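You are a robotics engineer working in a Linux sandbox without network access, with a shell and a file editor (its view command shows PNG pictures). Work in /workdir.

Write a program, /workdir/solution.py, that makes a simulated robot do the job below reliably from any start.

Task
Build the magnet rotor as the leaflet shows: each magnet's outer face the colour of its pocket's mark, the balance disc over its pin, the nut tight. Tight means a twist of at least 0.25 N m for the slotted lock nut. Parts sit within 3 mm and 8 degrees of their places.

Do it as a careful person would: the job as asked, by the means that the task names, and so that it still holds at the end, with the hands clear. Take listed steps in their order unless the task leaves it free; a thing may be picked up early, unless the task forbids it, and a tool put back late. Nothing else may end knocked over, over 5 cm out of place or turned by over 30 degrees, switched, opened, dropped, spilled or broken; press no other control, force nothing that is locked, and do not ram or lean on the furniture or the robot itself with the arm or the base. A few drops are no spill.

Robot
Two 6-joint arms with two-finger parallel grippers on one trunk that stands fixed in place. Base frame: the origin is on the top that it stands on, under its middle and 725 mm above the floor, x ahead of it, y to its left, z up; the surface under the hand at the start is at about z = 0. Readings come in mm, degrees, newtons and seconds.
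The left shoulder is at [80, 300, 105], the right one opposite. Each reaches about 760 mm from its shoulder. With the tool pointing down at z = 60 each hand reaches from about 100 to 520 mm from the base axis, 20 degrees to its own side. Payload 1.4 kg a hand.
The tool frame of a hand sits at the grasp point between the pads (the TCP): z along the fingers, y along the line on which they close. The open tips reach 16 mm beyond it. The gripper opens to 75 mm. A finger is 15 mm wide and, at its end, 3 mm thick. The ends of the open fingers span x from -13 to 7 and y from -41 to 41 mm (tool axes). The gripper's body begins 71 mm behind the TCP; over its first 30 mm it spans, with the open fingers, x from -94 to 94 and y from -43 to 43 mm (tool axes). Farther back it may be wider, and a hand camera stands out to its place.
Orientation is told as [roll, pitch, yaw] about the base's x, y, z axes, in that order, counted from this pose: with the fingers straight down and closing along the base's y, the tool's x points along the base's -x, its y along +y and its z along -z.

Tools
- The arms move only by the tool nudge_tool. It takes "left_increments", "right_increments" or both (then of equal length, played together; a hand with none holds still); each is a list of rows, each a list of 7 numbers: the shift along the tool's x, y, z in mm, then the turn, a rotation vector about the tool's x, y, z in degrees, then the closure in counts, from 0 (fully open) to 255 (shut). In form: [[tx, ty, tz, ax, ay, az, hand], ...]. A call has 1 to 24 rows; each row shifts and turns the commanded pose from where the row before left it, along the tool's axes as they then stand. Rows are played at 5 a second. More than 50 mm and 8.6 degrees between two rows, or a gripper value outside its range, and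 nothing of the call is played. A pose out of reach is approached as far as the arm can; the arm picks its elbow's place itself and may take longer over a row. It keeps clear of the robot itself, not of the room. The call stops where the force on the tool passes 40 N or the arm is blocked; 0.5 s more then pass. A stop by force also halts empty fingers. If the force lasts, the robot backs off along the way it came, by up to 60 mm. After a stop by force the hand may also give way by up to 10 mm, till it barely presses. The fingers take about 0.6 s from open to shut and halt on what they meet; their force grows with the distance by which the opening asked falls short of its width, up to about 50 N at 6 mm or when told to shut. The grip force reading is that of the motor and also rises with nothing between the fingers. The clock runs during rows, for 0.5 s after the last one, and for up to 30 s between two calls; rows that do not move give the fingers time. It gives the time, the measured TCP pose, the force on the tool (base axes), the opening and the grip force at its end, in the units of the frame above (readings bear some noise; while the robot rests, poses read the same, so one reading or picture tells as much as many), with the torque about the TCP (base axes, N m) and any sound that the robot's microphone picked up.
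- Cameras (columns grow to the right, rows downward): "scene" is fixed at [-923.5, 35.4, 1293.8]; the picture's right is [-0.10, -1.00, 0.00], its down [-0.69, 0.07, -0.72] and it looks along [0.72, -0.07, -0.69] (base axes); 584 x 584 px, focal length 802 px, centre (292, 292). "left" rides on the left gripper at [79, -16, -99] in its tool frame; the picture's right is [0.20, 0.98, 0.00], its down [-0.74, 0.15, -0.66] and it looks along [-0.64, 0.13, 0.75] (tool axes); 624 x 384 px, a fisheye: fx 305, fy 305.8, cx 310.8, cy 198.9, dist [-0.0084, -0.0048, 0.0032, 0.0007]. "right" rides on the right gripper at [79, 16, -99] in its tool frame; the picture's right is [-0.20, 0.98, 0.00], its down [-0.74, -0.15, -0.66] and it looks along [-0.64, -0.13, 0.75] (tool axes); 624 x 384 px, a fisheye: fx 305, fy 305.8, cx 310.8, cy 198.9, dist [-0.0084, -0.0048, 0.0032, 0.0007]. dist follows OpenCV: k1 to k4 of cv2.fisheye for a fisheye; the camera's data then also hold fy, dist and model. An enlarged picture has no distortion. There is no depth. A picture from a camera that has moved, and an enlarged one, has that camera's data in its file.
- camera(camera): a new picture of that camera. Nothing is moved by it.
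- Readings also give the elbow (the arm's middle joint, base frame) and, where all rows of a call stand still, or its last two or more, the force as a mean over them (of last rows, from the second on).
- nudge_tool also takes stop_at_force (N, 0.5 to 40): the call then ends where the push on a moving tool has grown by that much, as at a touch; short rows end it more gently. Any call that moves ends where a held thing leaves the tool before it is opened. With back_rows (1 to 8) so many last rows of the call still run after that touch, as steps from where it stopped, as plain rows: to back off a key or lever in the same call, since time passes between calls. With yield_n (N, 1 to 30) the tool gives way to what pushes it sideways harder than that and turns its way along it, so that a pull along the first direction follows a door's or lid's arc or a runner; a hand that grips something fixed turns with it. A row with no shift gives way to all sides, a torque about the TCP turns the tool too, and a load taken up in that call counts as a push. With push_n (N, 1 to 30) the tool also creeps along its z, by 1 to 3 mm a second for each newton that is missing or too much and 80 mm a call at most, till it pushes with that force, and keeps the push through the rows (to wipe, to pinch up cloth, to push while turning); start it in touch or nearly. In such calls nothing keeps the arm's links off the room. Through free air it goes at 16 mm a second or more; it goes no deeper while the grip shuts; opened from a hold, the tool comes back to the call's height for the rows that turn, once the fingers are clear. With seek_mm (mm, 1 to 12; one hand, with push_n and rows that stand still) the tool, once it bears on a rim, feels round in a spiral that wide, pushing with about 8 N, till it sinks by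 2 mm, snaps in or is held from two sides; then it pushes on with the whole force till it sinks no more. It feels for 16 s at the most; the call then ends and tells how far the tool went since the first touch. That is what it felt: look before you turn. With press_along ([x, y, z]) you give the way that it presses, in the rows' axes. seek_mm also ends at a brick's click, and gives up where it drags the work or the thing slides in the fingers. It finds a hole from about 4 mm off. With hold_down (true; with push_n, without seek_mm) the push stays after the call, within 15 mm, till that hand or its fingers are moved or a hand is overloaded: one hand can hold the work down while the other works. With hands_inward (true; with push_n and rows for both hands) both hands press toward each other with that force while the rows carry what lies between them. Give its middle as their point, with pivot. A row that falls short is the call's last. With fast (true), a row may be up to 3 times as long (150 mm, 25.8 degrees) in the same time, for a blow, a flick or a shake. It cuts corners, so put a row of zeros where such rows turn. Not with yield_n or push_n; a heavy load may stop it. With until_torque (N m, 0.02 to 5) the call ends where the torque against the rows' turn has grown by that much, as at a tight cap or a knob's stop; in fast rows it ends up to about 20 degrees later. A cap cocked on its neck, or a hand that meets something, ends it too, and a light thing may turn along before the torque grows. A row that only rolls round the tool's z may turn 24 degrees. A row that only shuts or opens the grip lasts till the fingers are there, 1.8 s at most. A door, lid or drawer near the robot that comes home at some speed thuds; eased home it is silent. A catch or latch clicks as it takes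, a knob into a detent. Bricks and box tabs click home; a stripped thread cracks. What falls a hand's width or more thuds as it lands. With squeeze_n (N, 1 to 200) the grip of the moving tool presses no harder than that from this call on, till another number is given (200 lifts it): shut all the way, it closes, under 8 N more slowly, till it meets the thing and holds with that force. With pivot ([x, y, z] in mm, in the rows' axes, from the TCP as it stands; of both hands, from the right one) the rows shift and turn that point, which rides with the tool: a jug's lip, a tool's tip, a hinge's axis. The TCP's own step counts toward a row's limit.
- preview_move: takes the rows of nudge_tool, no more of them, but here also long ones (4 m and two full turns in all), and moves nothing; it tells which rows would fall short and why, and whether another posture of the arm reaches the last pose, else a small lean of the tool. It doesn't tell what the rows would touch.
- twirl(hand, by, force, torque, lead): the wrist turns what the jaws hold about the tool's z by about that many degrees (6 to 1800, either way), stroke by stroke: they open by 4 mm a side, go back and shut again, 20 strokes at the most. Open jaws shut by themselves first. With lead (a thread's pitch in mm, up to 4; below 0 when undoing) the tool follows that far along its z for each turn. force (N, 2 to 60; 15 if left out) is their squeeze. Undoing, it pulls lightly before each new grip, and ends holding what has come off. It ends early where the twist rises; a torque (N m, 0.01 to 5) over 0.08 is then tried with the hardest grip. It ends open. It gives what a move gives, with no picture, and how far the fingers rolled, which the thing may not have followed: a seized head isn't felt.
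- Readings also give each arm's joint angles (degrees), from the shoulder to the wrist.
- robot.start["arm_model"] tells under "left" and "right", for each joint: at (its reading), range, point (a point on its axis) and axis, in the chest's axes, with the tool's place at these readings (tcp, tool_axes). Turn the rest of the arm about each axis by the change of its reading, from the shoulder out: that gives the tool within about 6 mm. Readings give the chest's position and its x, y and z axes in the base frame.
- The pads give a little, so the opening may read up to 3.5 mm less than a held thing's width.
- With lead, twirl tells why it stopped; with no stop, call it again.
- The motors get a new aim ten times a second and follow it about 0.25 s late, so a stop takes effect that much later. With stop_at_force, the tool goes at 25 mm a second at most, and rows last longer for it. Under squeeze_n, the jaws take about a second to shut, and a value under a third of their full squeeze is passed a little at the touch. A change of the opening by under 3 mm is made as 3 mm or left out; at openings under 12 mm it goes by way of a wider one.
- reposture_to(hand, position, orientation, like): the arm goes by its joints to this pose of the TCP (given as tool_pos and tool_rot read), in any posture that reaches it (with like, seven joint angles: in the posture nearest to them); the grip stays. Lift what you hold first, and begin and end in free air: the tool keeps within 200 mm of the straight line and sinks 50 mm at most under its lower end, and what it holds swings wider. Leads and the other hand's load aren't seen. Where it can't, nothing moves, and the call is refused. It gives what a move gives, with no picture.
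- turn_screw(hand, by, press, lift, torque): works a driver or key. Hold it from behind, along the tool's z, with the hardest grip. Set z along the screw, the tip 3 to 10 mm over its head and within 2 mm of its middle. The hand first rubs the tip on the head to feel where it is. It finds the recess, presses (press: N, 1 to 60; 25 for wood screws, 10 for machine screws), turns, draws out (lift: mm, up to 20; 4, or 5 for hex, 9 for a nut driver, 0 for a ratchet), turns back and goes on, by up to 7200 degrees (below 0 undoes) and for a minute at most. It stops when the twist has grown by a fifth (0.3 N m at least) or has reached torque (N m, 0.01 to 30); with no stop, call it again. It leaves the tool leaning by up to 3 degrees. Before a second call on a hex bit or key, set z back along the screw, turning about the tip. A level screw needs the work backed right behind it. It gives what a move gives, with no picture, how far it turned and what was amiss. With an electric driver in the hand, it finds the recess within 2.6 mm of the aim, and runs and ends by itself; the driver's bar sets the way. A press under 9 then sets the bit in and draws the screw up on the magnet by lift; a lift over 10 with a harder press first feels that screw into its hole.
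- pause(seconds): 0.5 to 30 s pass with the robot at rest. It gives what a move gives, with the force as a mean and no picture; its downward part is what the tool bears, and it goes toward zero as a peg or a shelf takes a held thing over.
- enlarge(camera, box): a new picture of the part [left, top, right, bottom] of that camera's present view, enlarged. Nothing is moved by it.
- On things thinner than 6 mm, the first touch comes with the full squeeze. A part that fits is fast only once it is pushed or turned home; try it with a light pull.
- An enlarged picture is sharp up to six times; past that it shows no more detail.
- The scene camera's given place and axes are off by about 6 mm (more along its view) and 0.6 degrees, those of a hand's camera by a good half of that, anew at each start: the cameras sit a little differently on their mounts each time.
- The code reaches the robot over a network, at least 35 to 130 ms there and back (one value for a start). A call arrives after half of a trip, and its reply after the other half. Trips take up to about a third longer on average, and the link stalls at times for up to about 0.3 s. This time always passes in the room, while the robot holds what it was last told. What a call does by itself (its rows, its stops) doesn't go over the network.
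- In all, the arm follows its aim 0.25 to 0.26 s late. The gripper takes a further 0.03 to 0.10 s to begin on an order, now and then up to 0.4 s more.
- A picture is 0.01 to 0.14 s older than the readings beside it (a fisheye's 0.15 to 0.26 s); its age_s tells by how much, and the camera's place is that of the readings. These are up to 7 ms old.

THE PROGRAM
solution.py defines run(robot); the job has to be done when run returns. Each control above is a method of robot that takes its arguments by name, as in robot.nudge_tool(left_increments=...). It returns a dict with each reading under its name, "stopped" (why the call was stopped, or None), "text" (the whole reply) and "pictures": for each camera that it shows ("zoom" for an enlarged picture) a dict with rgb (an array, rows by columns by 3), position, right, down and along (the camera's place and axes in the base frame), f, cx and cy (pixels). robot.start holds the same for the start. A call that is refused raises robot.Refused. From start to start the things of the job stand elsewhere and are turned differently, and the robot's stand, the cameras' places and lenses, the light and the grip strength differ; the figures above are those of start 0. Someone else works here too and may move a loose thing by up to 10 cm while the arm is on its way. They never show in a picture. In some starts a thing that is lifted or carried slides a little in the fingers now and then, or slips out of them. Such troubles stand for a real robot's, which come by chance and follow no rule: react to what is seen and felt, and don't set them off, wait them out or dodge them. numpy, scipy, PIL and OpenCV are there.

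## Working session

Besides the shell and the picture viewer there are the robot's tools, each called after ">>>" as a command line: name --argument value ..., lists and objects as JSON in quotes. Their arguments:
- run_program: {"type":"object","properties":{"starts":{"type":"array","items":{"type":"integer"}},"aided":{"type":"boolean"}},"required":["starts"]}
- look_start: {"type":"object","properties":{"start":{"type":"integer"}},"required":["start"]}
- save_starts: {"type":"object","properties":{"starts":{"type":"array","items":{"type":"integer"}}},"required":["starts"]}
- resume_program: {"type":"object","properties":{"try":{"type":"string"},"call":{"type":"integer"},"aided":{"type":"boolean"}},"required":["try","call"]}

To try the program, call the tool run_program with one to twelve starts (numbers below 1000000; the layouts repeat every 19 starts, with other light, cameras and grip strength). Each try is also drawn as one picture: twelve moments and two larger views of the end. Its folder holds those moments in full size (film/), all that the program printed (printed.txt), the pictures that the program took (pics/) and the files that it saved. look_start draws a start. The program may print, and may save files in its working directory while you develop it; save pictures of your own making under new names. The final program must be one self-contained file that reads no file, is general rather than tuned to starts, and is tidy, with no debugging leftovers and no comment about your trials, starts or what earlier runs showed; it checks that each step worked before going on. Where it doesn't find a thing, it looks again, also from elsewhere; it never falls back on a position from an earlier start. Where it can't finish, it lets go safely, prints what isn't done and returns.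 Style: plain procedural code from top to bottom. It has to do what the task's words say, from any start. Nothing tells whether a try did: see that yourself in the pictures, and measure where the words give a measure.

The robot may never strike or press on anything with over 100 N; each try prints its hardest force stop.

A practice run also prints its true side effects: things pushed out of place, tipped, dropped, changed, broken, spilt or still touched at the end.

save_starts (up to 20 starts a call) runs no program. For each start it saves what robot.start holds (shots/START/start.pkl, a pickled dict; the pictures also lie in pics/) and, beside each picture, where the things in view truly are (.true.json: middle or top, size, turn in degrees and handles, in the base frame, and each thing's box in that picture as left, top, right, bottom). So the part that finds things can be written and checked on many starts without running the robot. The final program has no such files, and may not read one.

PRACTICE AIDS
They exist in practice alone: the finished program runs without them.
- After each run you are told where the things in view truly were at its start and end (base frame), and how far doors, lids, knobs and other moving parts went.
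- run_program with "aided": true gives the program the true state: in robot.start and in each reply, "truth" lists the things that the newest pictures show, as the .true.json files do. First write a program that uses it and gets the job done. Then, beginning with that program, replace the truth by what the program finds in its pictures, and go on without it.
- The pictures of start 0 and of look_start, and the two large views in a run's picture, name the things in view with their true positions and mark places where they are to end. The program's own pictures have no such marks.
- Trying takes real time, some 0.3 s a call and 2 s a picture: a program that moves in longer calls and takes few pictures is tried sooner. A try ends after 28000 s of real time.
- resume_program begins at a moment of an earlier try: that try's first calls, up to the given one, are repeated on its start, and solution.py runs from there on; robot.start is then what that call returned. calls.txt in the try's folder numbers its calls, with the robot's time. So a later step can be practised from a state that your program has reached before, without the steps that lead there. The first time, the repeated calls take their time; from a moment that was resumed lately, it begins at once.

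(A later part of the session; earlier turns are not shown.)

```bash
cd /workdir && for s in 141 143; do echo == $s; grep -E "DROP|SETBACK|colours|spot|stage|pick |put down|slid\?|!!" runs/034_start$s/dev.txt | grep -v "thud'\]$" | sed -n '8,200p' | cut -c1-210; done
```

```text
== 141
[52 95] pick magnet right [ 413.2 -336.1    4.5] lean 10 width 26.00
[62 110] DROP lift 7 7
[65 114] SETBACK the magnet slipped out of the fingers
[71 125] spot [ 472. -368.    0.] 956.00
[77 137] colours [ 472. -368.   14.] [ 397.  -339.3   32.2] [ 0.1 -1.  -0.2] [671.5 253.9 886.1] [17.6 23.9  0. ] [([414.0, -332.0, 27.0], 127.0, 0, [5.0, 50.0])]
[77 137] pick magnet right [294.5  19.1   4.5] lean 5 width 26.00
[108 181] pick magnet right [ 329.  -339.4    4.5] lean -10 width 26.00
[113 191] DROP lift 3 8
[116 195] SETBACK the magnet slipped out of the fingers
[119 201] pick magnet right [216.1  16.9   4.5] lean -10 width 26.00
[158 258] pick magnet left [264.9  56.9   4.5] lean 30 width 26.00
[167 279] DROP carry 11 12
[170 285] SETBACK the magnet slipped out of the fingers
[171 286] pick magnet right [ 328.6 -338.     4.5] lean 25 width 8.00
[214 351] stage [ 279.9 -403.9   13. ] [0. 1. 0.] 26.50
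[214 351] pick magnet right [ 375.  -340.9   32.1] lean 90 width 45.00
[218 387] SETBACK the magnet is not where it was
[222 394] spot [ 300. -180.    0.] 1164.00
[235 410] colours [ 300. -180.  105.] [ 306.1 -176.   101.8] [ 1.  -0.1 -0. ] [978.6 685.9 853.6] [0.  5.6 0. ] [([303.0, -167.0, 103.0], -7.0, 90, [99.0, 107.0])]
[235 410] pick magnet right [ 407.8 -341.6    4.5] lean 30 width 8.00
[243 426] DROP carry 23 24
[246 434] SETBACK the magnet slipped out of the fingers
[254 448] spot [ 520. -276.    0.] 1372.00
[254 448] spot [  64. -640.    0.] 1228.00
[263 470] colours [ 520. -276.   14.] [ 529.4 -285.5    4.1] [-1. -0.  0.] [1121.   861.6  892.7] [66.5  0.  12.2] [([532.0, -267.0, 4.0], -127.0, 90, [0.0, 8.0])]
[263 470] pick magnet right [ 353.7 -376.8    4.5] lean -15 width 8.00
[285 502] pick magnet right [ 316.7 -156.1  103. ] lean -40 width 26.00
[293 517] DROP lift 6 7
[294 519] !! nudge_tool stopped in row 6 (right hand): the held thing left the tool; the commanded pose is now the measured one ['stopped in row 6 (right hand): the held thing left the tool; the commanded pose 
[294 519] SETBACK the magnet slipped out of the fingers
[301 533] spot [ 304. -172.    0.] 876.00
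[301 533] spot [  68. -640.    0.] 1164.00
[314 554] colours [ 304. -172.  105.] [ 307.4 -174.9  101. ] [1. 0. 0.] [956.6 697.4 835.1] [0.  6.8 0. ] [([303.0, -169.0, 103.0], -12.0, 90, [99.0, 107.0])]
[314 554] pick magnet right [ 315.8 -154.   103. ] lean -40 width 26.00
[329 594] !! nudge_tool None ['right hand out of reach, approached as far as the arm can: row 5 (row 5: joint 6 at its end (1 is at the shoulder); short by 26.0 mm and 3.0 degrees)']
[329 594] SETBACK the right arm was stopped on its way
[330 597] !! nudge_tool None ['right hand out of reach, approached as far as the arm can: row 8 (row 8: joint 4 at its end (1 is at the shoulder); short by 28.0 mm and 6.0 degrees)']
[330 597] SETBACK the right arm was stopped on its way
[334 606] put down [-7.   4.1  2.1  1.2  2.5  0.3] [([195.0, -126.0, 23.0], -88.0, 2, [0.0, 45.0])]
[341 622] spot [ 196. -140.    0.] 1020.00
[354 648] colours [ 196. -140.   14.] [ 198.3 -127.    19.9] [ 0.1  0.  -1. ] [629.7 999.4 406.8] [ 6.4 31.3 39.3] [([196.0, -125.0, 22.0], -88.0, 0, [0.0, 45.0])]
[354 648] pick magnet right [245.4 -21.9   4.5] lean 10 width 26.00
[369 676] slid? 0.30 [ 0.1 -0.   0.1 -0.2 -0.1  0. ] 0.75 [ 4.9  0.5  9.1 -1.  -1.5 -0.1]
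[388 697] pick magnet right [ 198.3 -127.     0. ] lean 30 width 8.00
[394 706] DROP lift 6 8
[397 710] SETBACK the magnet slipped out of the fingers
[403 725] spot [ 196. -140.    0.] 1068.00
[415 749] colours [ 196. -140.   14.] [ 197.1 -126.1   19.8] [ 0.  0. -1.] [ 586.1 1036.7  422.3] [10.2  0.  29.3] [([195.0, -124.0, 22.0], -88.0, 0, [0.0, 45.0])]
[415 749] pick magnet left [ 197.1 -126.1    0. ] lean 35 width 26.00
[448 802] pick magnet right [ 543.7 -268.1    4.1] lean -50 width 26.00
[459 823] DROP lift 8 8
[462 828] SETBACK the magnet slipped out of the fingers
[465 833] spot [ 524. -284.    0.] 1196.00
[472 846] colours [ 524. -284.   14.] [ 545.6 -287.3  -29.5] [-0.4 -0.2 -0.9] [1087.9 1038.6 1142.8] [24.6 46.3 11. ] [([530.0, -267.0, 4.0], 14.0, 90, [0.0, 8.0])]
[474 851] colours [ 524. -284.   14.] [ 528.7 -282.6    2.8] [-1.  -0.1 -0. ] [1073.3 1077.2  843.   960.2] [49.7 33.4 37.  50.6] [([530.0, -267.0, 4.0], 14.0, 90, [0.0, 8.0])]
[474 851] pick magnet right [ 384.4 -300.3    4.5] lean -10 width 8.00
[485 867] !! nudge_tool stopped in row 5 (right hand): the held thing left the tool; the commanded pose is now the measured one ['stopped in row 5 (right hand): the held thing left the tool; the commanded pose 
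[485 867] SETBACK the magnet slipped out of the fingers
[490 876] pick magnet right [ 382.6 -299.4    4.5] lean -10 width 8.00
[548 950] stage [ 444.  -482.5    4. ] [-1.  0.  0.] 24.00
[548 950] pick magnet right [ 515.3 -300.7    5.6] lean 90 width 45.00
[561 993] DROP lift 8 8
[562 995] !! nudge_tool None ['right hand out of reach, approached as far as the arm can: row 7 (row 7: joint 4 at its end (1 is at the shoulder); short by 8.0 mm and 0.0 degrees)']
[564 999] SETBACK the magnet slipped out of the fingers
[565 1002] SETBACK the right arm was stopped on its way
[568 1005] spot [ 532. -284.    0.] 1180.00
[576 1020] colours [ 532. -284.   14.] [ 555.8 -288.   -29. ] [-0.5  0.  -0.9] [1103.  1159.7  921.4] [60.1 31.4 12. ] [([542.0, -269.0, 4.0], 142.0, 90, [0.0, 8.0])]
[578 1026] colours [ 532. -284.   14.] [ 540.7 -283.8    2.2] [-1.  -0.1  0. ] [1108.9 1048.   855.5  997. ] [27.2  6.6 10.3 26.1] [([542.0, -269.0, 4.0], 142.0, 90, [0.0, 8.0])]
[578 1026] pick magnet right [ 553.3 -265.2    4. ] lean -50 width 26.00
[606 1064] pick balance disc right [196.8 196.7   0. ] lean 20 width 42.00
[621 1088] DROP lift 7 8
[624 1092] SETBACK the balance disc slipped out of the fingers
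[628 1098] spot [200. 204.   0.] 0.51
[628 1098] spot [ 64. 252.   0.] 0.17
[628 1098] spot [ 64. 360.   0.] 0.03
[629 1098] pick balance disc right [194.3 196.7   3.8] lean 20 width 42.00
[644 1122] slid? 0.24 [ 0.5 -0.1  0.1 -0.1  0.2  0. ] 0.85 [ 2.4 -0.   4.4 -0.1 -0.2  0. ]
[674 1171] pick lock nut right [ 597.2 -302.8    0. ] lean 25 width 38.00
[683 1185] DROP lift 6 9
[686 1190] SETBACK the lock nut slipped out of the fingers
[689 1194] spot [ 584. -316.    0.] 0.49
[689 1194] spot [ 408. -560.    0.] 0.05
[690 1194] pick lock nut right [ 585.8 -317.6    0. ] lean 25 width 38.00
== 143
[25 51] spot [-8. -8.  0.] 0.16
[50 95] pick magnet right [ 481.8 -211.     4.5] lean 10 width 26.00
[56 106] DROP lift 3 9
[59 110] SETBACK the magnet slipped out of the fingers
[62 116] pick magnet right [334.4  17.1   4.5] lean 10 width 26.00
[93 158] pick magnet left [296.9  42.9   4.5] lean 30 width 26.00
[100 175] DROP lift 3 8
[106 183] slid? 0.26 [ 0.3  0.1  0.1 -0.7  0.2  0.1] 0.45 [ 7.  -0.3  7.1  1.4  7.4 -0. ]
[106 183] SETBACK the magnet sits badly in the fingers
[109 191] slid? 0.35 [ 0.1  0.1 -0.  -0.6  0.1  0. ] 0.42 [ 7.  -0.3  7.6  1.3  7.3 -0. ]
[113 198] put down [-11.   -2.1  15.9  -0.8   3.6  -0.1] [([191.0, -136.0, 22.0], 45.0, 12, [0.0, 45.0])]
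[119 206] spot [ 176. -148.    0.] 1164.00
[133 235] colours [ 176. -148.   14.] [ 179.6 -148.3    3.4] [ 1. -0. -0.] [1152.8 1162.3 1146.2] [2.8 0.  0. ] [([178.0, -150.0, 4.0], 45.0, 90, [0.0, 8.0])]
[133 235] pick magnet right [253.7  -8.8   4.5] lean -15 width 26.00
[175 288] pick magnet right [ 472.  -216.8    4.5] lean 5 width 8.00
[184 302] DROP lift 3 9
[187 306] SETBACK the magnet slipped out of the fingers
[190 310] pick magnet right [ 557.4 -248.4    4.5] lean 25 width 8.00
[213 344] stage [ 192.  -113.5    4. ] [1. 0. 0.] 24.00
[213 344] pick magnet right [ 195.3 -132.3    4. ] lean -90 width 26.00
[218 381] DROP lift 6 8
[221 386] SETBACK the magnet slipped out of the fingers
[227 399] spot [ 176. -148.    0.] 1116.00
[241 426] colours [ 176. -148.   14.] [ 179.5 -147.3    4.1] [ 1. -0. -0.] [1150.  1151.3 1138.3] [10.6  0.   7.2] [([179.0, -149.0, 4.0], -114.0, 90, [0.0, 8.0])]
[241 426] pick magnet left [289.8 -40.8   4.5] lean 35 width 8.00
[254 453] SETBACK the fingers did not close on the magnet
[255 455] pick magnet right [291.1 -39.9   4.5] lean 20 width 26.00
[285 505] pick magnet right [ 472.4 -214.9    4.5] lean 10 width 26.00
[291 516] DROP lift 6 9
[294 520] SETBACK the magnet slipped out of the fingers
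[297 525] pick magnet right [ 481.5 -223.2    4.5] lean -20 width 26.00
[321 564] pick magnet right [ 497.2 -265.5    4.5] lean -20 width 26.00
[330 581] DROP lift 7 7
[333 585] SETBACK the magnet slipped out of the fingers
[339 596] pick magnet right [ 496.2 -269.1    4.5] lean 25 width 26.00
[365 637] pick magnet right [ 542.2 -198.5    4.5] lean 30 width 8.00
[376 653] DROP lift 4 9
[384 667] slid? 0.54 [ 0.2 -0.1 -0.  -0.8 -0.  -0. ] 0.55 [ 2.4 -0.   0.8 -0.9 -0.9  0.2]
[384 667] SETBACK the magnet sits badly in the fingers
[387 673] slid? 0.63 [ 0.3 -0.2 -0.  -0.9  0.1  0. ] 0.62 [ 2.9  0.   1.1 -1.   0.2  0.3]
[389 678] put down [ 2.2  1.4 11.2  0.6 -0.4 -0.8] [([196.0, -244.0, 22.0], -1.0, 0, [0.0, 45.0])]
[398 696] spot [ 192. -276.    0.] 540.00
[398 696] spot [ 164. -640.    0.] 252.00
[409 711] colours [ 192. -276.   14.] [ 197.  -248.3   21.3] [-0. -0.  1.] [777.7 470.5 825.1] [0.  2.9 0. ] [([196.0, -244.0, 22.0], -1.0, 0, [0.0, 45.0])]
[409 711] pick magnet right [ 197.  -248.3    0. ] lean 10 width 26.00
[442 760] stage [ 192.  -185.5    4. ] [1. 0. 0.] 24.00
[442 760] pick magnet right [ 195.8 -131.8    4.1] lean -90 width 26.00
[448 798] DROP lift 5 8
[451 802] SETBACK the magnet slipped out of the fingers
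[457 816] spot [ 176. -140.    0.] 1148.00
[471 841] colours [ 176. -140.   14.] [ 178.8 -143.5    4.2] [1. 0. 0.] [1148.8 1123.7 1148. ] [4.  7.2 9.1] [([179.0, -147.0, 4.0], 65.0, 90, [0.0, 8.0])]
[471 841] stage [ 214.5 -100.     4. ] [1. 0. 0.] 24.00
[471 841] pick magnet right [ 195.1 -128.     4.2] lean 90 width 45.00
[482 894] put down [ 0.7 -0.  -1.5 -0.3  0.1  0.2] [([196.0, -103.0, 4.0], 82.0, 90, [0.0, 8.0])]
[485 899] stage [ 192. -244.    0.] [0. 0. 1.] 10.14
[485 899] pick magnet right [ 216.1 -100.6    4. ] lean -45 width 26.00
[496 952] put down [-6.4  1.4  2.1 -0.7  2.9 -1.4] [([197.0, -240.0, 22.0], -92.0, 2, [0.0, 45.0])]
[499 957] pick magnet right [ 193.5 -236.4    0. ] lean 20 width 26.00
[518 990] slid? 0.51 [ 0.9 -0.1  0.4  0.5  0.1 -0. ] 0.53 [ 0.4 -0.1  1.   0.5  0.3 -0. ]
[523 1005] slid? 0.11 [-0.1  0.  -0.  -0.  -0.   0. ] 0.14 [-0.1 -0.  -0.1  0.  -0.1 -0. ]
[530 1015] pick balance disc right [ 39.6 140.6   0. ] lean 40 width 42.00
[538 1029] DROP lift 7 9
[541 1033] SETBACK the balance disc slipped out of the fingers
[547 1051] spot [736. 228.   0.] 0.01
[551 1055] spot [ 52. 144.   0.] 0.00
[552 1055] pick balance disc right [ 48.4 135.2   0. ] lean 40 width 42.00
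[601 1136] pick lock nut right [ 257.1 -291.4    0. ] lean 15 width 38.00
[605 1145] !! nudge_tool None ["right hand out of reach, approached as far as the arm can: row 4 (row 4: the arm would meet the robot's body; short by 7.0 mm and 0.0 degrees)"]
[606 1146] !! nudge_tool None ["right hand out of reach, approached as far as the arm can: row 1 (row 1: the arm would meet the robot's body; short by 5.0 mm and 1.0 degrees)"]
[607 1147] !! nudge_tool None ["right hand out of reach, approached as far as the arm can: row 1 (row 1: the arm would meet the robot's body; short by 8.0 mm and 1.0 degrees)"]
[608 1148] !! nudge_tool None ["right hand out of reach, approached as far as the arm can: row 1 (row 1: the arm would meet the robot's body; short by 9.0 mm and 0.0 degrees)"]
[608 1148] SETBACK row 1 steps farther than a row can; nothing moved
[609 1148] !! nudge_tool None ["right hand out of reach, approached as far as the arm can: row 1 (row 1: the arm would meet the robot's body; short by 6.0 mm and 1.0 degrees)"]
[609 1148] pick lock nut right [ 249.1 -290.1    0. ] lean 15 width 38.00
[617 1164] DROP lift 3 7
[620 1167] SETBACK the lock nut slipped out of the fingers
[626 1181] spot [ 252. -284.    0.] 0.47
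[626 1181] spot [368.  20.   0.] 0.04
[626 1181] spot [ 584. -208.    0.] 0.01
[627 1181] pick lock nut right [ 250.3 -288.7    0.8] lean 15 width 38.00
```

```bash
cd /workdir && for s in 135 138 144; do echo == $s; grep -E "DROP|SETBACK|colours|stage|pick |put down|slid\?|grip .*width (0|[1-4]\.|[1-9][0-9])|!!" runs/034_start$s/dev.txt | grep -v "thud'\]$\|stops so far\|colours.*\] \[0\. 0\. 0\.\| 6[0-9][0-9]\.  *1[04]\|left arm was stop\|grip .*width 2[45]" | sed -E 's/; the commanded.*//' | cut -c1-190 | head -62; done
```

```text
== 135
[50 94] pick magnet right [ 482.2 -266.1    4.5] lean 5 width 26.00
[61 112] DROP carry 2 19
[64 116] SETBACK the magnet slipped out of the fingers
[81 144] colours [ 376. -204.  105.] [ 305.6 -273.4  101.8] [-1.   0.   0.1] [  0.    0.  617.5] [90.1  0.   0. ] [([413.0, -253.0, 27.0], 122.0, 0, [5.0, 50.0])]
[84 150] colours [ 376. -204.  105.] [ 364.7 -253.3   60.1] [-0.  -0.1 -1. ] [  0.  559.2 528.5   0. ] [364.6 558.    9.4   0. ] [([413.0, -253.0, 27.0], 122.0, 0, [5.0, 50.0])]
[87 156] colours [ 376. -204.  105.] [ 326.4 -218.4   85. ] [ 0.3 -0.6  0.7] [ 0.  28.1  0.   0.   0. ] [ 0.   0.   0.  26.5  0. ] [([413.0, -253.0, 27.0], 122.0, 0, [5.0, 50.0])]
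[98 183] colours [ 132. -640.   14.] [  65.9 -678.7   34.6] [-0.4 -0.8  0.5] [1127.4  965.3    0. ] [ 12.   55.8 551.6] [([439.0, -293.0, 27.0], -58.0, 0, [5.0, 50.0])]
[100 189] colours [ 132. -640.   14.] [ 130.  -712.2   31.6] [-0.2  0.9 -0.4] [ 700.1 1109.5    0.     0. ] [214.7  22.  402.8 425.5] [([439.0, -293.0, 27.0], -58.0, 0, [5.0, 50.0])]
[102 195] colours [ 132. -640.   14.] [ 125.1 -709.9   32.6] [-0.3  0.8 -0.4] [ 579.7 1151.     0.     0.     0. ] [139.2  16.9 405.2 260.7 778.8] [([439.0, -293.0, 27.0], -58.0, 0, [5.0, 50
[104 200] colours [ 132. -640.   14.] [ 200.7 -687.    62. ] [ 0.2 -0.   1. ] [ 218.3    0.     0.  1067.4    0.   707.4] [997.3 496.8 248.5   0.  949.6 156.8] [([439.0, -293.0, 27.0], -58.0
[111 218] colours [ 148. -580.   14.] [ 228.4 -618.9   72.6] [-0.1 -0.9 -0.4] [   0.     0.  1181.8] [  0.  209.6   0. ] [([439.0, -293.0, 27.0], -58.0, 0, [5.0, 50.0])]
[113 223] colours [ 148. -580.   14.] [ 226.8 -618.6   73.1] [0.3 0.9 0.4] [   0.    0. 1083.    0.] [  0.  214.9   0.  473.1] [([439.0, -293.0, 27.0], -58.0, 0, [5.0, 50.0])]
[115 231] colours [ 148. -580.   14.] [ 217.4 -630.1   79.9] [ 0.  -0.1  1. ] [   0.     0.  1151.9    0.   901.8] [216.8 649.9   0.  604.    0. ] [([439.0, -293.0, 27.0], -58.0, 0, [5.0, 50
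[117 236] colours [ 148. -580.   14.] [ 216.7 -630.1   79.3] [ 0.  -0.1  1. ] [   0.     0.  1145.3    0.   907.3    0. ] [ 240.6  654.3    0.   575.    53.5 1234.2] [([439.0, -293.0, 27.0],
[123 250] colours [  88. -596.   14.] [   9.9 -659.7   75.5] [ 0.1 -0.9  0.4] [  0.  971.2   0. ] [  0.    3.3 337.2] [([439.0, -293.0, 27.0], -58.0, 0, [5.0, 50.0])]
[125 257] colours [  88. -596.   14.] [   9.5 -657.4   81. ] [ 0.   0.9 -0.4] [   0.  1062.4    0.  1175.7] [  0.    0.  495.3   6.3] [([439.0, -293.0, 27.0], -58.0, 0, [5.0, 50.0])]
[127 263] colours [  88. -596.   14.] [  15.  -660.3   85.5] [0.3 0.4 0.9] [   0.  1092.3    0.  1061.4    0. ] [  0.    0.  644.3   8.6 432.8] [([439.0, -293.0, 27.0], -58.0, 0, [5.0, 50.0]
[129 270] colours [  88. -596.   14.] [   8.2 -662.2   79.2] [ 0.5 -0.8  0.3] [   0.   964.     0.  1003.9    0.     0. ] [  0.    0.  362.1   4.8 462.1 921.1] [([439.0, -293.0, 27.0], -58.0
[156 324] colours [ 376. -204.  105.] [ 303.8 -271.1  102. ] [-1.   0.1  0.1] [  0.    0.  658.2] [67.3  0.   0. ] [([413.0, -253.0, 27.0], 122.0, 0, [5.0, 50.0])]
[159 329] colours [ 376. -204.  105.] [ 364.  -253.9   60.4] [-0. -0.  1.] [  0.  552.8 532.9   0. ] [306.5 553.9   0.    0. ] [([413.0, -253.0, 27.0], 122.0, 0, [5.0, 50.0])]
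[163 337] colours [ 376. -204.  105.] [ 320.2 -222.5   83.9] [ 0.2 -0.4  0.9] [ 0.  53.8  0.   0.   0. ] [ 0.  0.  0. 55.  0.] [([413.0, -253.0, 27.0], 122.0, 0, [5.0, 50.0])]
[166 342] colours [ 376. -204.  105.] [ 326.9 -220.7   84. ] [ 0.2  0.8 -0.6] [ 0.  30.7  0.   0.   0.   0. ] [ 0.   0.   0.  23.8  0.   0. ] [([413.0, -253.0, 27.0], 122.0, 0, [5.0, 50.0])]
[175 365] colours [ 128. -640.   14.] [ 112.4 -704.1   25.5] [-0.4  0.8 -0.4] [1020.3 1135.8    0. ] [ 12.1   0.  393.1] [([439.0, -293.0, 27.0], -58.0, 0, [5.0, 50.0])]
[175 365] pick magnet right [254.6 -41.4   4.5] lean 5 width 26.00
[200 412] pick magnet right [  94.9 -714.6   16.1] lean 35 width 8.00
[204 420] SETBACK the magnet is not where it was
[222 457] colours [ 172. -640.   14.] [ 173.3 -687.1   36.3] [0.4 0.9 0.2] [  0.    0.  692.6] [386.3 220.3   7.9] [([439.0, -293.0, 27.0], -58.0, 0, [5.0, 50.0])]
[224 463] colours [ 172. -640.   14.] [ 172.4 -641.3   33. ] [0.3 0.1 0.9] [  0.    0.  809.7  12.9] [342.8 421.7  44.6 929.8] [([439.0, -293.0, 27.0], -58.0, 0, [5.0, 50.0])]
[229 473] colours [ 172. -640.   14.] [ 161.3 -718.1   37.4] [-0.6 -0.8 -0. ] [   0.   165.1  330.5    0.  1178.3] [1018.6  825.1  118.9  374.3    8.2] [([439.0, -293.0, 27.0], -58.0, 0, [5.
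[232 483] colours [ 172. -640.   14.] [ 161.3 -709.3   36.1] [-0.5  0.5 -0.7] [   0.    45.3   91.8    0.  1026.8    0. ] [449.6 494.4 169.4 763.5  43.4 314.4] [([439.0, -293.0, 27.0], -58.0
[256 541] colours [ 168. -640.   14.] [ 171.4 -685.2   37.4] [0.4 0.9 0.3] [  0.    0.  731.1] [382.3 269.6  28.2] [([439.0, -293.0, 27.0], -58.0, 0, [5.0, 50.0])]
[258 546] colours [ 168. -640.   14.] [ 173.5 -635.    38.8] [ 0.4  0.1 -0.9] [  0.    0.  876.3   0. ] [387.3 519.1  21.4 881.4] [([439.0, -293.0, 27.0], -58.0, 0, [5.0, 50.0])]
[262 555] colours [ 168. -640.   14.] [ 163.9 -715.5   34.1] [-0.3 -0.7  0.6] [   0.    31.4  578.     0.  1152.5] [ 858.9 1142.   101.3  299.9    0. ] [([439.0, -293.0, 27.0], -58.0, 0, [5.
[265 565] colours [ 168. -640.   14.] [ 164.8 -712.6   29. ] [-0.1 -0.9  0.5] [   0.     0.   610.4    0.  1072.8    0. ] [ 866.  1121.2    8.   283.1   23.   375.9] [([439.0, -293.0, 27.0],
[291 626] colours [ 168. -640.   14.] [ 170.9 -683.3   36.4] [ 0.4 -0.9 -0.2] [  0.    0.  699.7] [387.5 219.9   4.6] [([439.0, -293.0, 27.0], -58.0, 0, [5.0, 50.0])]
[293 631] colours [ 168. -640.   14.] [ 175.  -642.9   38.4] [ 0.5  0.  -0.9] [  0.    0.  814.9  14.7] [438.4 533.1  31.6 792.8] [([439.0, -293.0, 27.0], -58.0, 0, [5.0, 50.0])]
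[298 642] colours [ 168. -640.   14.] [ 159.8 -715.7   38.6] [-0.8 -0.6 -0. ] [   0.   186.2  246.7    0.  1164.2] [955.7 578.3  31.4 392.5  13.7] [([439.0, -293.0, 27.0], -58.0, 0, [5.0, 50
[301 652] colours [ 168. -640.   14.] [ 158.5 -721.4   26.2] [ 0.   0.5 -0.9] [  0.   65.8 735.2   0.  980.6   0. ] [ 828.2 1115.3   96.5  475.9   23.3  216.3] [([439.0, -293.0, 27.0], -58.0
[308 668] colours [ 228. -640.   14.] [ 161.1 -591.8   63.7] [ 0.  -0.2  1. ] [   0.  1166.9  966.4] [698.5   0.  175.5] [([439.0, -293.0, 27.0], -58.0, 0, [5.0, 50.0])]
[311 677] colours [ 228. -640.   14.] [ 160.5 -593.4   70.4] [ 0.1 -0.3 -1. ] [   0.  1167.1  919.1    0. ] [770.3   0.  234.9 893.1] [([439.0, -293.0, 27.0], -58.0, 0, [5.0, 50.0])]
[314 685] colours [ 228. -640.   14.] [ 159.8 -591.7   62.7] [-0.  -0.9  0.3] [   0.  1150.3  867.4    0.     0. ] [885.9   0.  277.2 772.6 569.8] [([439.0, -293.0, 27.0], -58.0, 0, [5.0, 50
[316 694] colours [ 228. -640.   14.] [ 161.4 -592.5   60.7] [-0.1  0.6 -0.8] [   0.  1148.2  815.4    0.     0.     0. ] [867.7   0.  372.4 835.4 439.8 318.5] [([439.0, -293.0, 27.0], -58.0
[333 736] colours [ 212. -640.   14.] [ 150.7 -600.9   73.5] [ 0.4 -0.2  0.9] [  0.  911.4  28.4] [229.9   0.  412.8] [([439.0, -293.0, 27.0], -58.0, 0, [5.0, 50.0])]
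[336 744] colours [ 212. -640.   14.] [ 251.6 -681.    67.5] [ 0.1  0.1 -1. ] [   0.    59.3 1050.6  196.1] [530.5 780.3   0.  179.4] [([439.0, -293.0, 27.0], -58.0, 0, [5.0, 50.0])]
[339 749] colours [ 212. -640.   14.] [ 260.1 -686.9   74.2] [-0.1  0.8  0.6] [   0.     0.  1018.   154.2    0. ] [446.6 846.9  45.1  61.  702.2] [([439.0, -293.0, 27.0], -58.0, 0, [5.0, 50
[341 758] colours [ 212. -640.   14.] [ 252.4 -684.2   74.6] [0.6 0.6 0.4] [  0.    0.  778.6 133.1   0.    0. ] [306.8 892.   37.1 219.  705.9 474.3] [([439.0, -293.0, 27.0], -58.0, 0, [5.0
[357 791] colours [ 164. -640.   14.] [ 172.3 -681.    41.1] [0.4 0.9 0.2] [  0.    0.  719.2] [387.3 239.2   5.1] [([439.0, -293.0, 27.0], -58.0, 0, [5.0, 50.0])]
[359 796] colours [ 164. -640.   14.] [ 167.9 -651.6   35.9] [ 0.4 -0.1 -0.9] [  0.    0.  828.9   0. ] [358.4 491.6   0.  893.3] [([439.0, -293.0, 27.0], -58.0, 0, [5.0, 50.0])]
[363 805] colours [ 164. -640.   14.] [ 155.8 -710.4   27.3] [-0.3 -0.7  0.6] [   0.    15.9  650.8    0.  1153.4] [ 900.8 1169.3   25.3  337.1    3.4] [([439.0, -293.0, 27.0], -58.0, 0, [5.
[366 815] colours [ 164. -640.   14.] [ 161.4 -709.6   24.1] [-0.   0.6 -0.8] [  0.    0.  770.4   0.  991.    0. ] [ 819.5 1190.8    0.   403.    21.6  245. ] [([439.0, -293.0, 27.0], -58.0
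[382 856] colours [ 212. -640.   14.] [ 156.  -602.7   72.5] [ 0.4  0.2 -0.9] [  0.  950.5  43.2] [331.5   0.  430.9] [([439.0, -293.0, 27.0], -58.0, 0, [5.0, 50.0])]
[384 862] colours [ 212. -640.   14.] [ 253.1 -674.3   74.6] [ 0.1 -1.   0. ] [   0.     0.  1033.7  123.9] [484.2 731.6  63.7 146.4] [([439.0, -293.0, 27.0], -58.0, 0, [5.0, 50.0])]
[387 868] colours [ 212. -640.   14.] [ 254.6 -685.    72.3] [-0.8 -0.5 -0.2] [  0.    0.  886.3  53.2   0. ] [712.2 544.2  31.4 139.7 397.8] [([439.0, -293.0, 27.0], -58.0, 0, [5.0, 50.0])]
[389 876] colours [ 212. -640.   14.] [ 253.5 -676.9   77.2] [0.3 0.8 0.5] [  0.    0.  975.9 103.4   0.    0. ] [346.3 864.6  20.4 136.7 826.9 844.5] [([439.0, -293.0, 27.0], -58.0, 0, [5.0
[403 905] colours [ 164. -640.   14.] [ 227.4 -674.9   35. ] [ 0.2 -0.9 -0.2] [  0.    0.  712.8] [308.2 244.9   0. ] [([439.0, -293.0, 27.0], -58.0, 0, [5.0, 50.0])]
[405 910] colours [ 164. -640.   14.] [ 165.9 -642.9   33.9] [ 0.5 -0.2  0.9] [  0.    0.  890.6   0. ] [390.7 661.4  20.1 775.7] [([439.0, -293.0, 27.0], -58.0, 0, [5.0, 50.0])]
[409 919] colours [ 164. -640.   14.] [ 138.8 -696.8   17.1] [-0.9 -0.4  0.2] [  0.    0.  176.1   0.  950.9] [806.5 291.5  32.8 415.9  54.6] [([439.0, -293.0, 27.0], -58.0, 0, [5.0, 50.0])]
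[412 928] colours [ 164. -640.   14.] [ 143.9 -692.3   14.8] [-0.2  0.6 -0.8] [  0.    0.  641.2   0.  992.4   0. ] [ 817.3 1190.9   72.4  332.    87.3  306.9] [([439.0, -293.0, 27.0], -58.0
[427 968] colours [ 212. -640.   14.] [ 148.2 -622.3   69.2] [ 0.5  0.3 -0.8] [  0.  833.8  46.9] [258.4   0.  353.9] [([439.0, -293.0, 27.0], -58.0, 0, [5.0, 50.0])]
[429 974] colours [ 212. -640.   14.] [ 253.8 -678.    67.2] [ 0.  -0.2  1. ] [   0.    75.1 1105.6  187.9] [631.5 815.7   0.   70.5] [([439.0, -293.0, 27.0], -58.0, 0, [5.0, 50.0])]
[432 980] colours [ 212. -640.   14.] [ 269.1 -693.8   72.4] [0.  0.9 0.4] [   0.     0.  1176.6  473.1    0. ] [ 914.3 1149.4    2.1  309.4  250. ] [([439.0, -293.0, 27.0], -58.0, 0, [5.0, 
[434 988] colours [ 212. -640.   14.] [ 275.2 -695.4   67.3] [0.4 0.8 0.5] [  0.    0.  960.4 440.3   0.    0. ] [ 769.6 1128.    62.8  268.4  222.6  774.1] [([439.0, -293.0, 27.0], -58.0, 0
== 138
[52 98] pick magnet right [222.3 -79.3   4.5] lean 10 width 26.00
[57 107] DROP lift 5 8
[60 111] SETBACK the magnet slipped out of the fingers
[65 123] pick magnet right [264.6 -93.1   4.5] lean -15 width 26.00
[78 152] slid? 1.00 [-1.7 -0.  -0.7  0.3 -0.7  0.1] 1.00 [-0.9  0.  -1.8  0.1 -0.9  0. ]
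[82 156] slid? 1.00 [-1.7 -0.1 -0.7  0.2 -0.7  0.1] 1.00 [-0.8  0.  -2.   0.  -1.   0. ]
[87 170] slid? 0.20 [-0.4  0.2 -0.  -0.7 -0.2 -0.1] 1.00 [-0.7 -0.  -2.1  0.1 -1.7  0. ]
[92 177] pick magnet right [214.4 -84.1   4.5] lean 15 width 26.00
[98 189] DROP lift 7 8
[101 194] SETBACK the magnet slipped out of the fingers
[106 206] pick magnet right [ 545.5 -280.6    4.5] lean 25 width 26.00
[141 268] pick magnet right [ 205.8 -147.     4.5] lean -15 width 8.00
[151 283] DROP lift 8 8
[154 288] SETBACK the magnet slipped out of the fingers
[171 330] colours [ 104. -492.   14.] [ 135.9 -566.3   75.4] [-0.   0.7 -0.7] [  0.  943.6   0. ] [405.5  13.8  10. ] [([372.0, -264.0, 76.0], -135.0, 0, [54.0, 99.0])]
[174 337] colours [ 104. -492.   14.] [ 136.1 -569.1   78. ] [ 0.2 -0.7  0.7] [  0.  807.8   0.    0. ] [224.6   0.   53.9 636.6] [([372.0, -264.0, 76.0], -135.0, 0, [54.0, 99.0])]
[176 345] colours [ 104. -492.   14.] [ 135.2 -566.6   77.1] [ 0.1 -0.7  0.7] [  0. 853.   0.   0.   0.] [270.7   0.   21.2 705.9  14.8] [([372.0, -264.0, 76.0], -135.0, 0, [54.0, 99.0])]
[179 353] colours [ 104. -492.   14.] [ 134.6 -567.7   72.8] [ 0.2  0.8 -0.6] [  0.  816.4   0.    0.    0.    0. ] [280.6   0.   83.1 673.2  21.7 738.3] [([372.0, -264.0, 76.0], -135.0, 0, 
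[185 367] colours [ 112. -604.   14.] [ 187.9 -540.1   84.2] [ 0.2  0.7 -0.7] [   0.  1062.9 1133.2] [764.9  13.6   0. ] [([372.0, -264.0, 76.0], -135.0, 0, [54.0, 99.0])]
[187 373] colours [ 112. -604.   14.] [  56.7 -675.8   44.5] [ 0.5 -0.8  0.4] [  0.  825.3  96.1   0. ] [390.9  44.  393.6  59.9] [([372.0, -264.0, 76.0], -135.0, 0, [54.0, 99.0])]
[190 383] pick magnet right [ 245.2 -165.5    4.5] lean -15 width 8.00
[241 446] pick magnet right [ 621.7 -284.1    4.5] lean 35 width 8.00
[244 451] SETBACK the magnet lies otherwise than thought
[245 456] pick magnet right [ 558.5 -343.     4.5] lean 25 width 8.00
[253 466] DROP lift 8 9
[256 471] SETBACK the magnet slipped out of the fingers
[267 490] colours [ 628. -364.   14.] [ 551.2 -347.4   23.5] [-0.6  0.8 -0. ] [ 330.4 1145.3    0. ] [345.2   0.  341.5] [([554.0, -342.0, 27.0], -65.0, 0, [5.0, 50.0])]
[269 494] colours [ 628. -364.   14.] [ 552.5 -338.3   17.1] [-0.8 -0.7  0. ] [572.1 580.2   0.  506.9] [  0.  184.7 149.    0. ] [([554.0, -342.0, 27.0], -65.0, 0, [5.0, 50.0])]
[269 494] pick magnet right [ 595.8 -273.5    4.5] lean 40 width 8.00
[313 549] pick magnet right [ 205.5 -150.6    4.5] lean 10 width 26.00
[323 565] DROP carry 6 11
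[326 569] SETBACK the magnet slipped out of the fingers
[327 571] pick magnet right [ 617.6 -312.1    4.5] lean 35 width 8.00
[349 600] slid? 0.60 [ 0.2 -0.1  0.  -0.1  0.1 -0. ] 0.85 [ 1.2 -0.1  1.9 -0.2  0.7 -0. ]
[368 621] pick magnet right [217.2 -84.9   4.5] lean -25 width 26.00
[376 637] DROP carry 22 37
[379 645] SETBACK the magnet slipped out of the fingers
[391 663] colours [ 324. -156.   14.] [ 332.  -142.7    2.1] [1. 0. 0.] [1117.4  982.   646.5] [ 0.  42.6 10.9] [([327.0, -144.0, 4.0], 98.0, 90, [0.0, 8.0])]
[391 663] stage [ 279.9 -228.1    4. ] [1. 0. 0.] 22.79
[391 663] pick magnet right [ 353.4 -135.8    4. ] lean -75 width 26.00
[402 684] put down [ 0.3 -1.1  0.9 -0.1  0.3 -0.1] [([261.0, -245.0, 4.0], -174.0, 90, [0.0, 8.0])]
[405 690] stage [ 264. -244.    0.] [0. 0. 1.] 11.80
[405 690] pick magnet right [ 280.1 -229.8    4. ] lean -45 width 26.00
[418 718] put down [-3.7  0.9 -1.5  0.4  1.4  0.6] [([265.0, -241.0, 23.0], -135.0, 3, [0.0, 45.0])]
[421 723] pick magnet right [ 267.7 -241.7    0. ] lean 50 width 26.00
[432 748] slid? 0.19 [ 0.1  0.   0.  -0.   0.  -0. ] 0.19 [ 0.1  0.   0.4  0.   0.  -0. ]
[432 748] SETBACK the magnet sits badly in the fingers
[436 761] slid? 0.57 [ 0.6 -0.   0.1 -0.2  0.2  0.1] 0.56 [ 0.7 -0.   0.4 -0.1 -0.3  0.1]
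[439 768] put down [-8.7 -1.8  0.2 -0.8  1.8 -0.5] [([411.0, -392.0, 23.0], 134.0, 2, [0.0, 45.0])]
[453 790] colours [ 424. -408.   14.] [ 417.9 -396.8   19.6] [0. 0. 1.] [ 797.  1053.3 1070.8] [3.8 0.  8.8] [([412.0, -394.0, 22.0], 134.0, 0, [0.0, 45.0])]
[453 790] pick magnet right [ 417.9 -396.8    0. ] lean 50 width 26.00
[463 815] slid? 0.19 [ 0.1 -0.2 -0.1  0.4  0.1 -0.1] 0.28 [ 2.6 -0.1  0.6  0.5  1.9 -0.1]
[463 815] SETBACK the magnet sits badly in the fingers
[466 825] slid? 0.30 [ 0.2 -0.3 -0.1  0.6  0.1 -0.1] 0.54 [ 3.1 -0.1  0.7  0.2  1.2 -0.1]
[469 831] put down [-9.2  5.8  2.9  1.   2.7 -0.4] [([411.0, -394.0, 23.0], 180.0, 2, [0.0, 45.0])]
[483 853] colours [ 428. -404.   14.] [ 419.9 -397.2   18.1] [ 0.  0. -1.] [ 785.3 1123.9  796.2] [18.4  0.   0. ] [([413.0, -395.0, 22.0], 180.0, 0, [0.0, 45.0])]
[483 853] pick magnet right [ 419.9 -397.2   -0.4] lean 10 width 8.00
[510 893] SETBACK no arm can handle the magnet where it is
[622 1123] colours [ 224. -640.   14.] [ 181.4 -573.    79.2] [ 0.1  0.1 -1. ] [   0.   664.5 1079.1] [412.1  86.2  89.1] [([372.0, -264.0, 76.0], -135.0, 0, [54.0, 99.0])]
[625 1130] colours [ 224. -640.   14.] [ 184.8 -575.3   81.1] [ 0.3 -0.1  1. ] [  0.  936.9 708.8   0. ] [268.  115.1 400.  497.7] [([372.0, -264.0, 76.0], -135.0, 0, [54.0, 99.0])]
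[628 1140] colours [ 224. -640.   14.] [ 201.5 -593.    64.3] [ 0.4 -0.7 -0.6] [  0.  951.8 146.6   0.    0. ] [431.6  67.4 818.3 449.6 365.7] [([372.0, -264.0, 76.0], -135.0, 0, [54.0, 99.0
[630 1145] colours [ 224. -640.   14.] [ 203.8 -599.4   64.4] [ 0.4 -0.1 -0.9] [  0.  864.6 242.5   0.    0.    0. ] [319.1 112.1 848.  448.5 405.8 941.7] [([372.0, -264.0, 76.0], -135.0, 0,
== 144
[50 87] pick magnet right [ 388.3 -327.3    4.5] lean 10 width 26.00
[55 96] DROP lift 8 8
[58 101] SETBACK the magnet slipped out of the fingers
[61 107] pick magnet right [ 448.8 -321.1    4.5] lean 10 width 26.00
[97 150] pick magnet right [271.7  55.1   4.5] lean -15 width 26.00
[105 165] DROP carry 7 18
[108 170] SETBACK the magnet slipped out of the fingers
[122 203] colours [  88. -640.   14.] [ 162.7 -582.9   76.5] [0.2 0.6 0.7] [   0.  1000.2    0. ] [258.4   3.  396.9] [([393.0, -380.0, 27.0], -78.0, 0, [5.0, 50.0])]
[124 210] colours [  88. -640.   14.] [ 148.7 -606.1   72.5] [-0.  0.  1.] [   0.  1175.9    0.   800.7] [887.9   6.3 423.4   0. ] [([393.0, -380.0, 27.0], -78.0, 0, [5.0, 50.0])]
[126 216] colours [  88. -640.   14.] [  87.2 -590.7   77.4] [0. 0. 1.] [   0.  1108.5    0.   353.4 1172.5] [743.4  35.1 561.  655.6   3.2] [([393.0, -380.0, 27.0], -78.0, 0, [5.0, 50.0])]
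[129 222] colours [  88. -640.   14.] [ 119.6 -642.6   83.9] [ 0.  0. -1.] [   0.  1157.3    0.   210.1  760.   713.9] [946.9   2.4 425.2 962.1 436.7  11.5] [([393.0, -380.0, 27.0], -78.0, 0
[146 262] colours [ 140. -580.   14.] [ 219.9 -616.3   79.5] [-0.2  0.9  0.4] [   0.     0.  1180.9] [  0.  210.3   0. ] [([393.0, -380.0, 27.0], -78.0, 0, [5.0, 50.0])]
[148 267] colours [ 140. -580.   14.] [ 217.6 -620.5   74.4] [0.3 0.9 0.4] [   0.     0.  1070.2    0. ] [ 12.5 218.2   0.  444.3] [([393.0, -380.0, 27.0], -78.0, 0, [5.0, 50.0])]
[150 275] colours [ 140. -580.   14.] [ 209.5 -611.2   91. ] [ 0.1  0.1 -1. ] [   0.     0.  1129.4    0.   844.7] [  0.  565.8   0.  401.7  14.1] [([393.0, -380.0, 27.0], -78.0, 0, [5.0, 50
[152 280] colours [ 140. -580.   14.] [ 218.4 -609.8   86.3] [ 0.  -0.3 -1. ] [   0.     0.  1151.     0.   912.6  457.9] [  0.  668.9   0.  562.9   0.    0. ] [([393.0, -380.0, 27.0], -78.0
[159 297] colours [ 152. -520.   14.] [ 117.  -593.6   54.8] [-0.4  0.7 -0.6] [   0.     0.  1171.9] [879.4 250.6  27.9] [([393.0, -380.0, 27.0], -78.0, 0, [5.0, 50.0])]
[161 305] colours [ 152. -520.   14.] [ 118.  -592.1   50.5] [-0.2  0.6 -0.8] [   0.     0.  1100.6    0. ] [683.3 466.   22.3 226.6] [([393.0, -380.0, 27.0], -78.0, 0, [5.0, 50.0])]
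[163 311] colours [ 152. -520.   14.] [ 115.9 -589.3   51.6] [-0.6 -0.5  0.6] [  0.    0.  999.9   0.    0. ] [527.5 667.3  10.  320.9 310.5] [([393.0, -380.0, 27.0], -78.0, 0, [5.0, 50.0])]
[166 318] colours [ 152. -520.   14.] [ 117.1 -595.8   51.7] [-0.6 -0.5  0.7] [  0.    0.  977.7   0.    0.    0. ] [509.3 657.7   0.  318.2 300.7 751.4] [([393.0, -380.0, 27.0], -78.0, 0, [
[178 352] colours [  92. -580.   14.] [ 159.7 -522.9   76.3] [ 0.2 -0.1  1. ] [   0.     0.  1052.6] [383.5 378.1  18.4] [([393.0, -380.0, 27.0], -78.0, 0, [5.0, 50.0])]
[180 358] colours [  92. -580.   14.] [  94.7 -534.7   80.5] [-0. -0. -1.] [   0.     0.  1157.8  665.9] [782.3 423.3  59.5 231.9] [([393.0, -380.0, 27.0], -78.0, 0, [5.0, 50.0])]
[183 364] colours [  92. -580.   14.] [  96.6 -537.5   76.8] [-0. -0. -1.] [   0.     0.  1103.6  748.4    0. ] [795.3 448.2 121.7 153.9 661.4] [([393.0, -380.0, 27.0], -78.0, 0, [5.0, 50.0]
[185 373] colours [  92. -580.   14.] [ 122.6 -555.4   52.8] [-0.1 -0.4  0.9] [   0.     0.  1112.1  689.1    0.     0. ] [994.3 314.2  59.8 331.1 432.4 876.9] [([393.0, -380.0, 27.0], -78.0
[193 391] colours [  96. -520.   14.] [ 163.9 -593.3   71.5] [-0.2 -0.   1. ] [   0.  1083.9 1077.2] [1070.7    0.     0. ] [([393.0, -380.0, 27.0], -78.0, 0, [5.0, 50.0])]
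[196 399] colours [  96. -520.   14.] [ 164.2 -590.9   73.4] [ 0.3  0.2 -0.9] [  0.  816.5 941.5   0. ] [734.9   0.    0.  273.8] [([393.0, -380.0, 27.0], -78.0, 0, [5.0, 50.0])]
[198 405] colours [  96. -520.   14.] [ 141.9 -583.7   76.2] [-0.  -0.4  0.9] [  0.  502.6 965.5   0.    0. ] [489.8 239.2   0.  439.2   0. ] [([393.0, -380.0, 27.0], -78.0, 0, [5.0, 50.0])]
[200 413] colours [  96. -520.   14.] [ 141.2 -584.4   82.2] [-0.1 -0.2  1. ] [   0.   328.  1084.9    0.     0.   909.7] [729.6 196.5   0.  332.6   0.    6.8] [([393.0, -380.0, 27.0], -78.0
[214 444] colours [320.  88.  14.] [348.9  69.5 -31.3] [ 0.3  0.1 -1. ] [1001.7 1172.2 1049.1] [56.6  3.7 21.1] [([323.0, 67.0, 4.0], 113.0, 90, [0.0, 8.0])]
[216 448] colours [320.  88.  14.] [350.7  70.2 -29.4] [ 0.3 -0.   1. ] [ 992.6 1112.6 1086.4 1067.9] [115.2   0.   18.    3.3] [([323.0, 67.0, 4.0], 113.0, 90, [0.0, 8.0])]
[218 453] colours [320.  88.  14.] [348.8  71.1 -28.2] [0.3 0.  0.9] [1022.5 1118.6 1037.3  978.3 1009.2] [106.7   7.6  14.6   6.3 107.3] [([323.0, 67.0, 4.0], 113.0, 90, [0.0, 8.0])]
[222 467] colours [320.  88.  14.] [346.   74.3 -31.6] [ 0.4 -0.1  0.9] [1048.2  997.2  916.6  969.8 1047.8 1029.4] [81.7  8.4  6.1  0.  53.7 32.2] [([323.0, 67.0, 4.0], 113.0, 90, [0.0, 8.0
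[267 561] colours [  96. -640.   14.] [  29.8 -697.9   30.7] [-0.8 -0.6 -0. ] [   0.  1020.1  664.9] [1227.5   35.1  151.3] [([393.0, -380.0, 27.0], -78.0, 0, [5.0, 50.0])]
[269 566] colours [  96. -640.   14.] [  35.7 -701.8   32. ] [ 0.5 -0.9  0. ] [  0.  928.2 582.3   0. ] [732.8  70.3 456.5 409.1] [([393.0, -380.0, 27.0], -78.0, 0, [5.0, 50.0])]
[272 574] colours [  96. -640.   14.] [ 172.4 -664.4   38.6] [ 0.1 -1.   0.1] [   0.     0.  1061.4    0.   861.6] [ 747.7 1239.8  117.7  442.6    0. ] [([393.0, -380.0, 27.0], -78.0, 0, [5.
[274 582] colours [  96. -640.   14.] [  32.3 -698.4   40.5] [ 0.5 -0.9 -0. ] [  0.  989.1 503.7   0.    0.  847.4] [718.9  12.1 552.8 400.8 682.7  19. ] [([393.0, -380.0, 27.0], -78.0, 0, [
[280 595] colours [  32. -640.   14.] [  72.6 -701.8   40.5] [ 0.3 -1.  -0.1] [  0.  722.1  76.4] [198.   70.9  96. ] [([393.0, -380.0, 27.0], -78.0, 0, [5.0, 50.0])]
[283 600] colours [  32. -640.   14.] [ 109.4 -652.7   49.6] [-0.2  1.   0. ] [   0.  1066.   195.4  868.5] [1119.2   13.  1002.     0. ] [([393.0, -380.0, 27.0], -78.0, 0, [5.0, 50.0])]
[285 610] colours [  32. -640.   14.] [ 102.9 -649.1   61.9] [ 0.  -0.7  0.7] [  0.  907.1 211.6 863.4   0. ] [1023.1   56.7  905.2   12.1  269.5] [([393.0, -380.0, 27.0], -78.0, 0, [5.0, 50
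[287 616] colours [  32. -640.   14.] [  63.3 -645.8   81.8] [-0.  -0.3 -1. ] [  0.    0.  815.4 840.9   0.  590.6] [844.2 620.8 333.3 269.3 863.4 290. ] [([393.0, -380.0, 27.0], -78.0, 0, [
[308 662] colours [ 140. -580.   14.] [ 220.4 -615.8   77.9] [0.1 0.9 0.4] [   0.     0.  1153.4] [ 28.2 208.6   0. ] [([393.0, -380.0, 27.0], -78.0, 0, [5.0, 50.0])]
[310 667] colours [ 140. -580.   14.] [ 221.2 -617.1   79.3] [0.3 0.8 0.5] [   0.     0.  1049.8    0. ] [ 26.7 246.5  15.7 431.1] [([393.0, -380.0, 27.0], -78.0, 0, [5.0, 50.0])]
[312 674] colours [ 140. -580.   14.] [ 211.4 -614.1   83.5] [ 0.1 -0.2  1. ] [   0.     0.  1122.9    0.   868.1] [  0.  608.4   0.  491.4 156.5] [([393.0, -380.0, 27.0], -78.0, 0, [5.0, 50
[314 680] colours [ 140. -580.   14.] [ 219.1 -612.    77.8] [-0.   1.   0.1] [   0.    0. 1150.    0.  852.  476.] [  0.  567.5   0.  670.4 105.4   0. ] [([393.0, -380.0, 27.0], -78.0, 0, [
[322 698] colours [ 156. -520.   14.] [ 116.6 -594.7   86.5] [-0.1  0.7 -0.7] [  0.  175.8 953.7] [252.6   0.    0. ] [([393.0, -380.0, 27.0], -78.0, 0, [5.0, 50.0])]
[325 708] colours [ 156. -520.   14.] [ 122.  -590.1   79.5] [-0. -0. -1.] [   0.   596.7 1028.4    0. ] [909.7 194.9  19.1 449.5] [([393.0, -380.0, 27.0], -78.0, 0, [5.0, 50.0])]
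[327 714] colours [ 156. -520.   14.] [ 117.1 -595.8   75.2] [-0.5 -0.6  0.6] [   0.   127.6 1034.8    0.     0. ] [479.1 180.4   9.2 460.1 329.2] [([393.0, -380.0, 27.0], -78.0, 0, [5.0, 50
[330 721] colours [ 156. -520.   14.] [ 130.4 -598.1   68.5] [-0.1  0.7 -0.7] [  0.  440.9 855.8   0.    0.    0. ] [220.3 219.4 120.4 778.3 421.5 701.2] [([393.0, -380.0, 27.0], -78.0, 0, [
[346 762] colours [  96. -580.   14.] [ 131.4 -580.1   69.9] [ 0.4 -0.2 -0.9] [   0.     0.  1017.8] [461.4 416.   20.3] [([393.0, -380.0, 27.0], -78.0, 0, [5.0, 50.0])]
[348 769] colours [  96. -580.   14.] [ 130.7 -591.7   61.7] [ 0.6 -0.1 -0.8] [  0.    0.  876.9  49.9] [326.9 393.8  10.  385.7] [([393.0, -380.0, 27.0], -78.0, 0, [5.0, 50.0])]
[351 775] colours [  96. -580.   14.] [ 148.9 -578.    54. ] [ 0.  -0.7 -0.7] [  0.    0.  947.9 462.5   0. ] [958.6 511.5 259.2 480.1 295.5] [([393.0, -380.0, 27.0], -78.0, 0, [5.0, 50.0])]
[353 785] colours [  96. -580.   14.] [ 147.1 -575.    57.8] [ 0.3 -0.5 -0.8] [  0.    0.  868.4 478.2   0.    0. ] [816.1 763.4 196.3 500.1 233.6 717.3] [([393.0, -380.0, 27.0], -78.0, 0, [
[361 803] colours [ 100. -520.   14.] [ 169.7 -592.7   71.5] [-0.5  0.2  0.9] [   0.  1127.5 1086. ] [1192.4    0.     0. ] [([393.0, -380.0, 27.0], -78.0, 0, [5.0, 50.0])]
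[364 812] colours [ 100. -520.   14.] [ 168.5 -586.3   77.5] [ 0.3  0.3 -0.9] [  0.  777.5 974.9   0. ] [858.1   0.    0.  244. ] [([393.0, -380.0, 27.0], -78.0, 0, [5.0, 50.0])]
[367 821] colours [ 100. -520.   14.] [ 173.  -588.1   75. ] [-0.2  0.3 -0.9] [   0.   977.  1157.     0.  1056.7] [1171.2    0.     0.   783.5    0. ] [([393.0, -380.0, 27.0], -78.0, 0, [5.
[369 830] colours [ 100. -520.   14.] [ 168.  -590.1   85. ] [-0.2  0.4 -0.9] [   0.   909.4 1160.1    0.  1042.2    0. ] [1150.2   13.     0.   718.2    0.    12.4] [([393.0, -380.0, 27.0],
[387 868] colours [324.  84.  14.] [347.7  69.6 -29.4] [ 0.3 -0.  -0.9] [1047.5 1138.2 1118.1] [66.8  0.  22.3] [([323.0, 67.0, 4.0], 113.0, 90, [0.0, 8.0])]
[389 872] colours [324.  84.  14.] [350.   70.6 -28.9] [0.3 0.3 0.9] [ 934.3 1134.2 1148.1 1086.1] [179.1   0.   32.3  30. ] [([323.0, 67.0, 4.0], 113.0, 90, [0.0, 8.0])]
[391 877] colours [324.  84.  14.] [348.2  74.  -28.7] [ 0.3 -0.   1. ] [ 965.8 1138.9 1111.2 1059.6  973.6] [129.3   5.9  24.3  36.1 114.1] [([323.0, 67.0, 4.0], 113.0, 90, [0.0, 8.0])]
[397 895] colours [324.  84.  14.] [346.   74.6 -28.6] [ 0.4 -0.2  0.9] [1054.3 1027.3 1005.8 1044.1 1048.9 1023.5] [125.6  17.2  23.9  26.3  91.1  46.8] [([323.0, 67.0, 4.0], 113.0, 90, [0.
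[425 948] colours [ 276. -144.  105.] [236.1 -90.5 165.3] [ 0.2 -1.  -0. ] [385.4   0.    0. ] [ 12.3 285.8  56.6] [([301.0, -194.0, 76.0], -135.0, 0, [54.0, 99.0])]
[429 955] colours [ 276. -144.  105.] [231.1 -94.2 163.9] [-0.1  0.9  0.5] [481.6   0.    0.    0. ] [ 68.8 214.6  63.5   0. ] [([301.0, -194.0, 76.0], -135.0, 0, [54.0, 99.0])]
[457 1011] colours [ 344. -132.  105.] [287.2 -77.2 129.7] [-0.2  0.9  0.4] [  0.    0.    0.  425.9] [360.9   0.    0.   18.6] [([245.0, -13.0, 27.0], -20.0, 0, [5.0, 50.0])]
```

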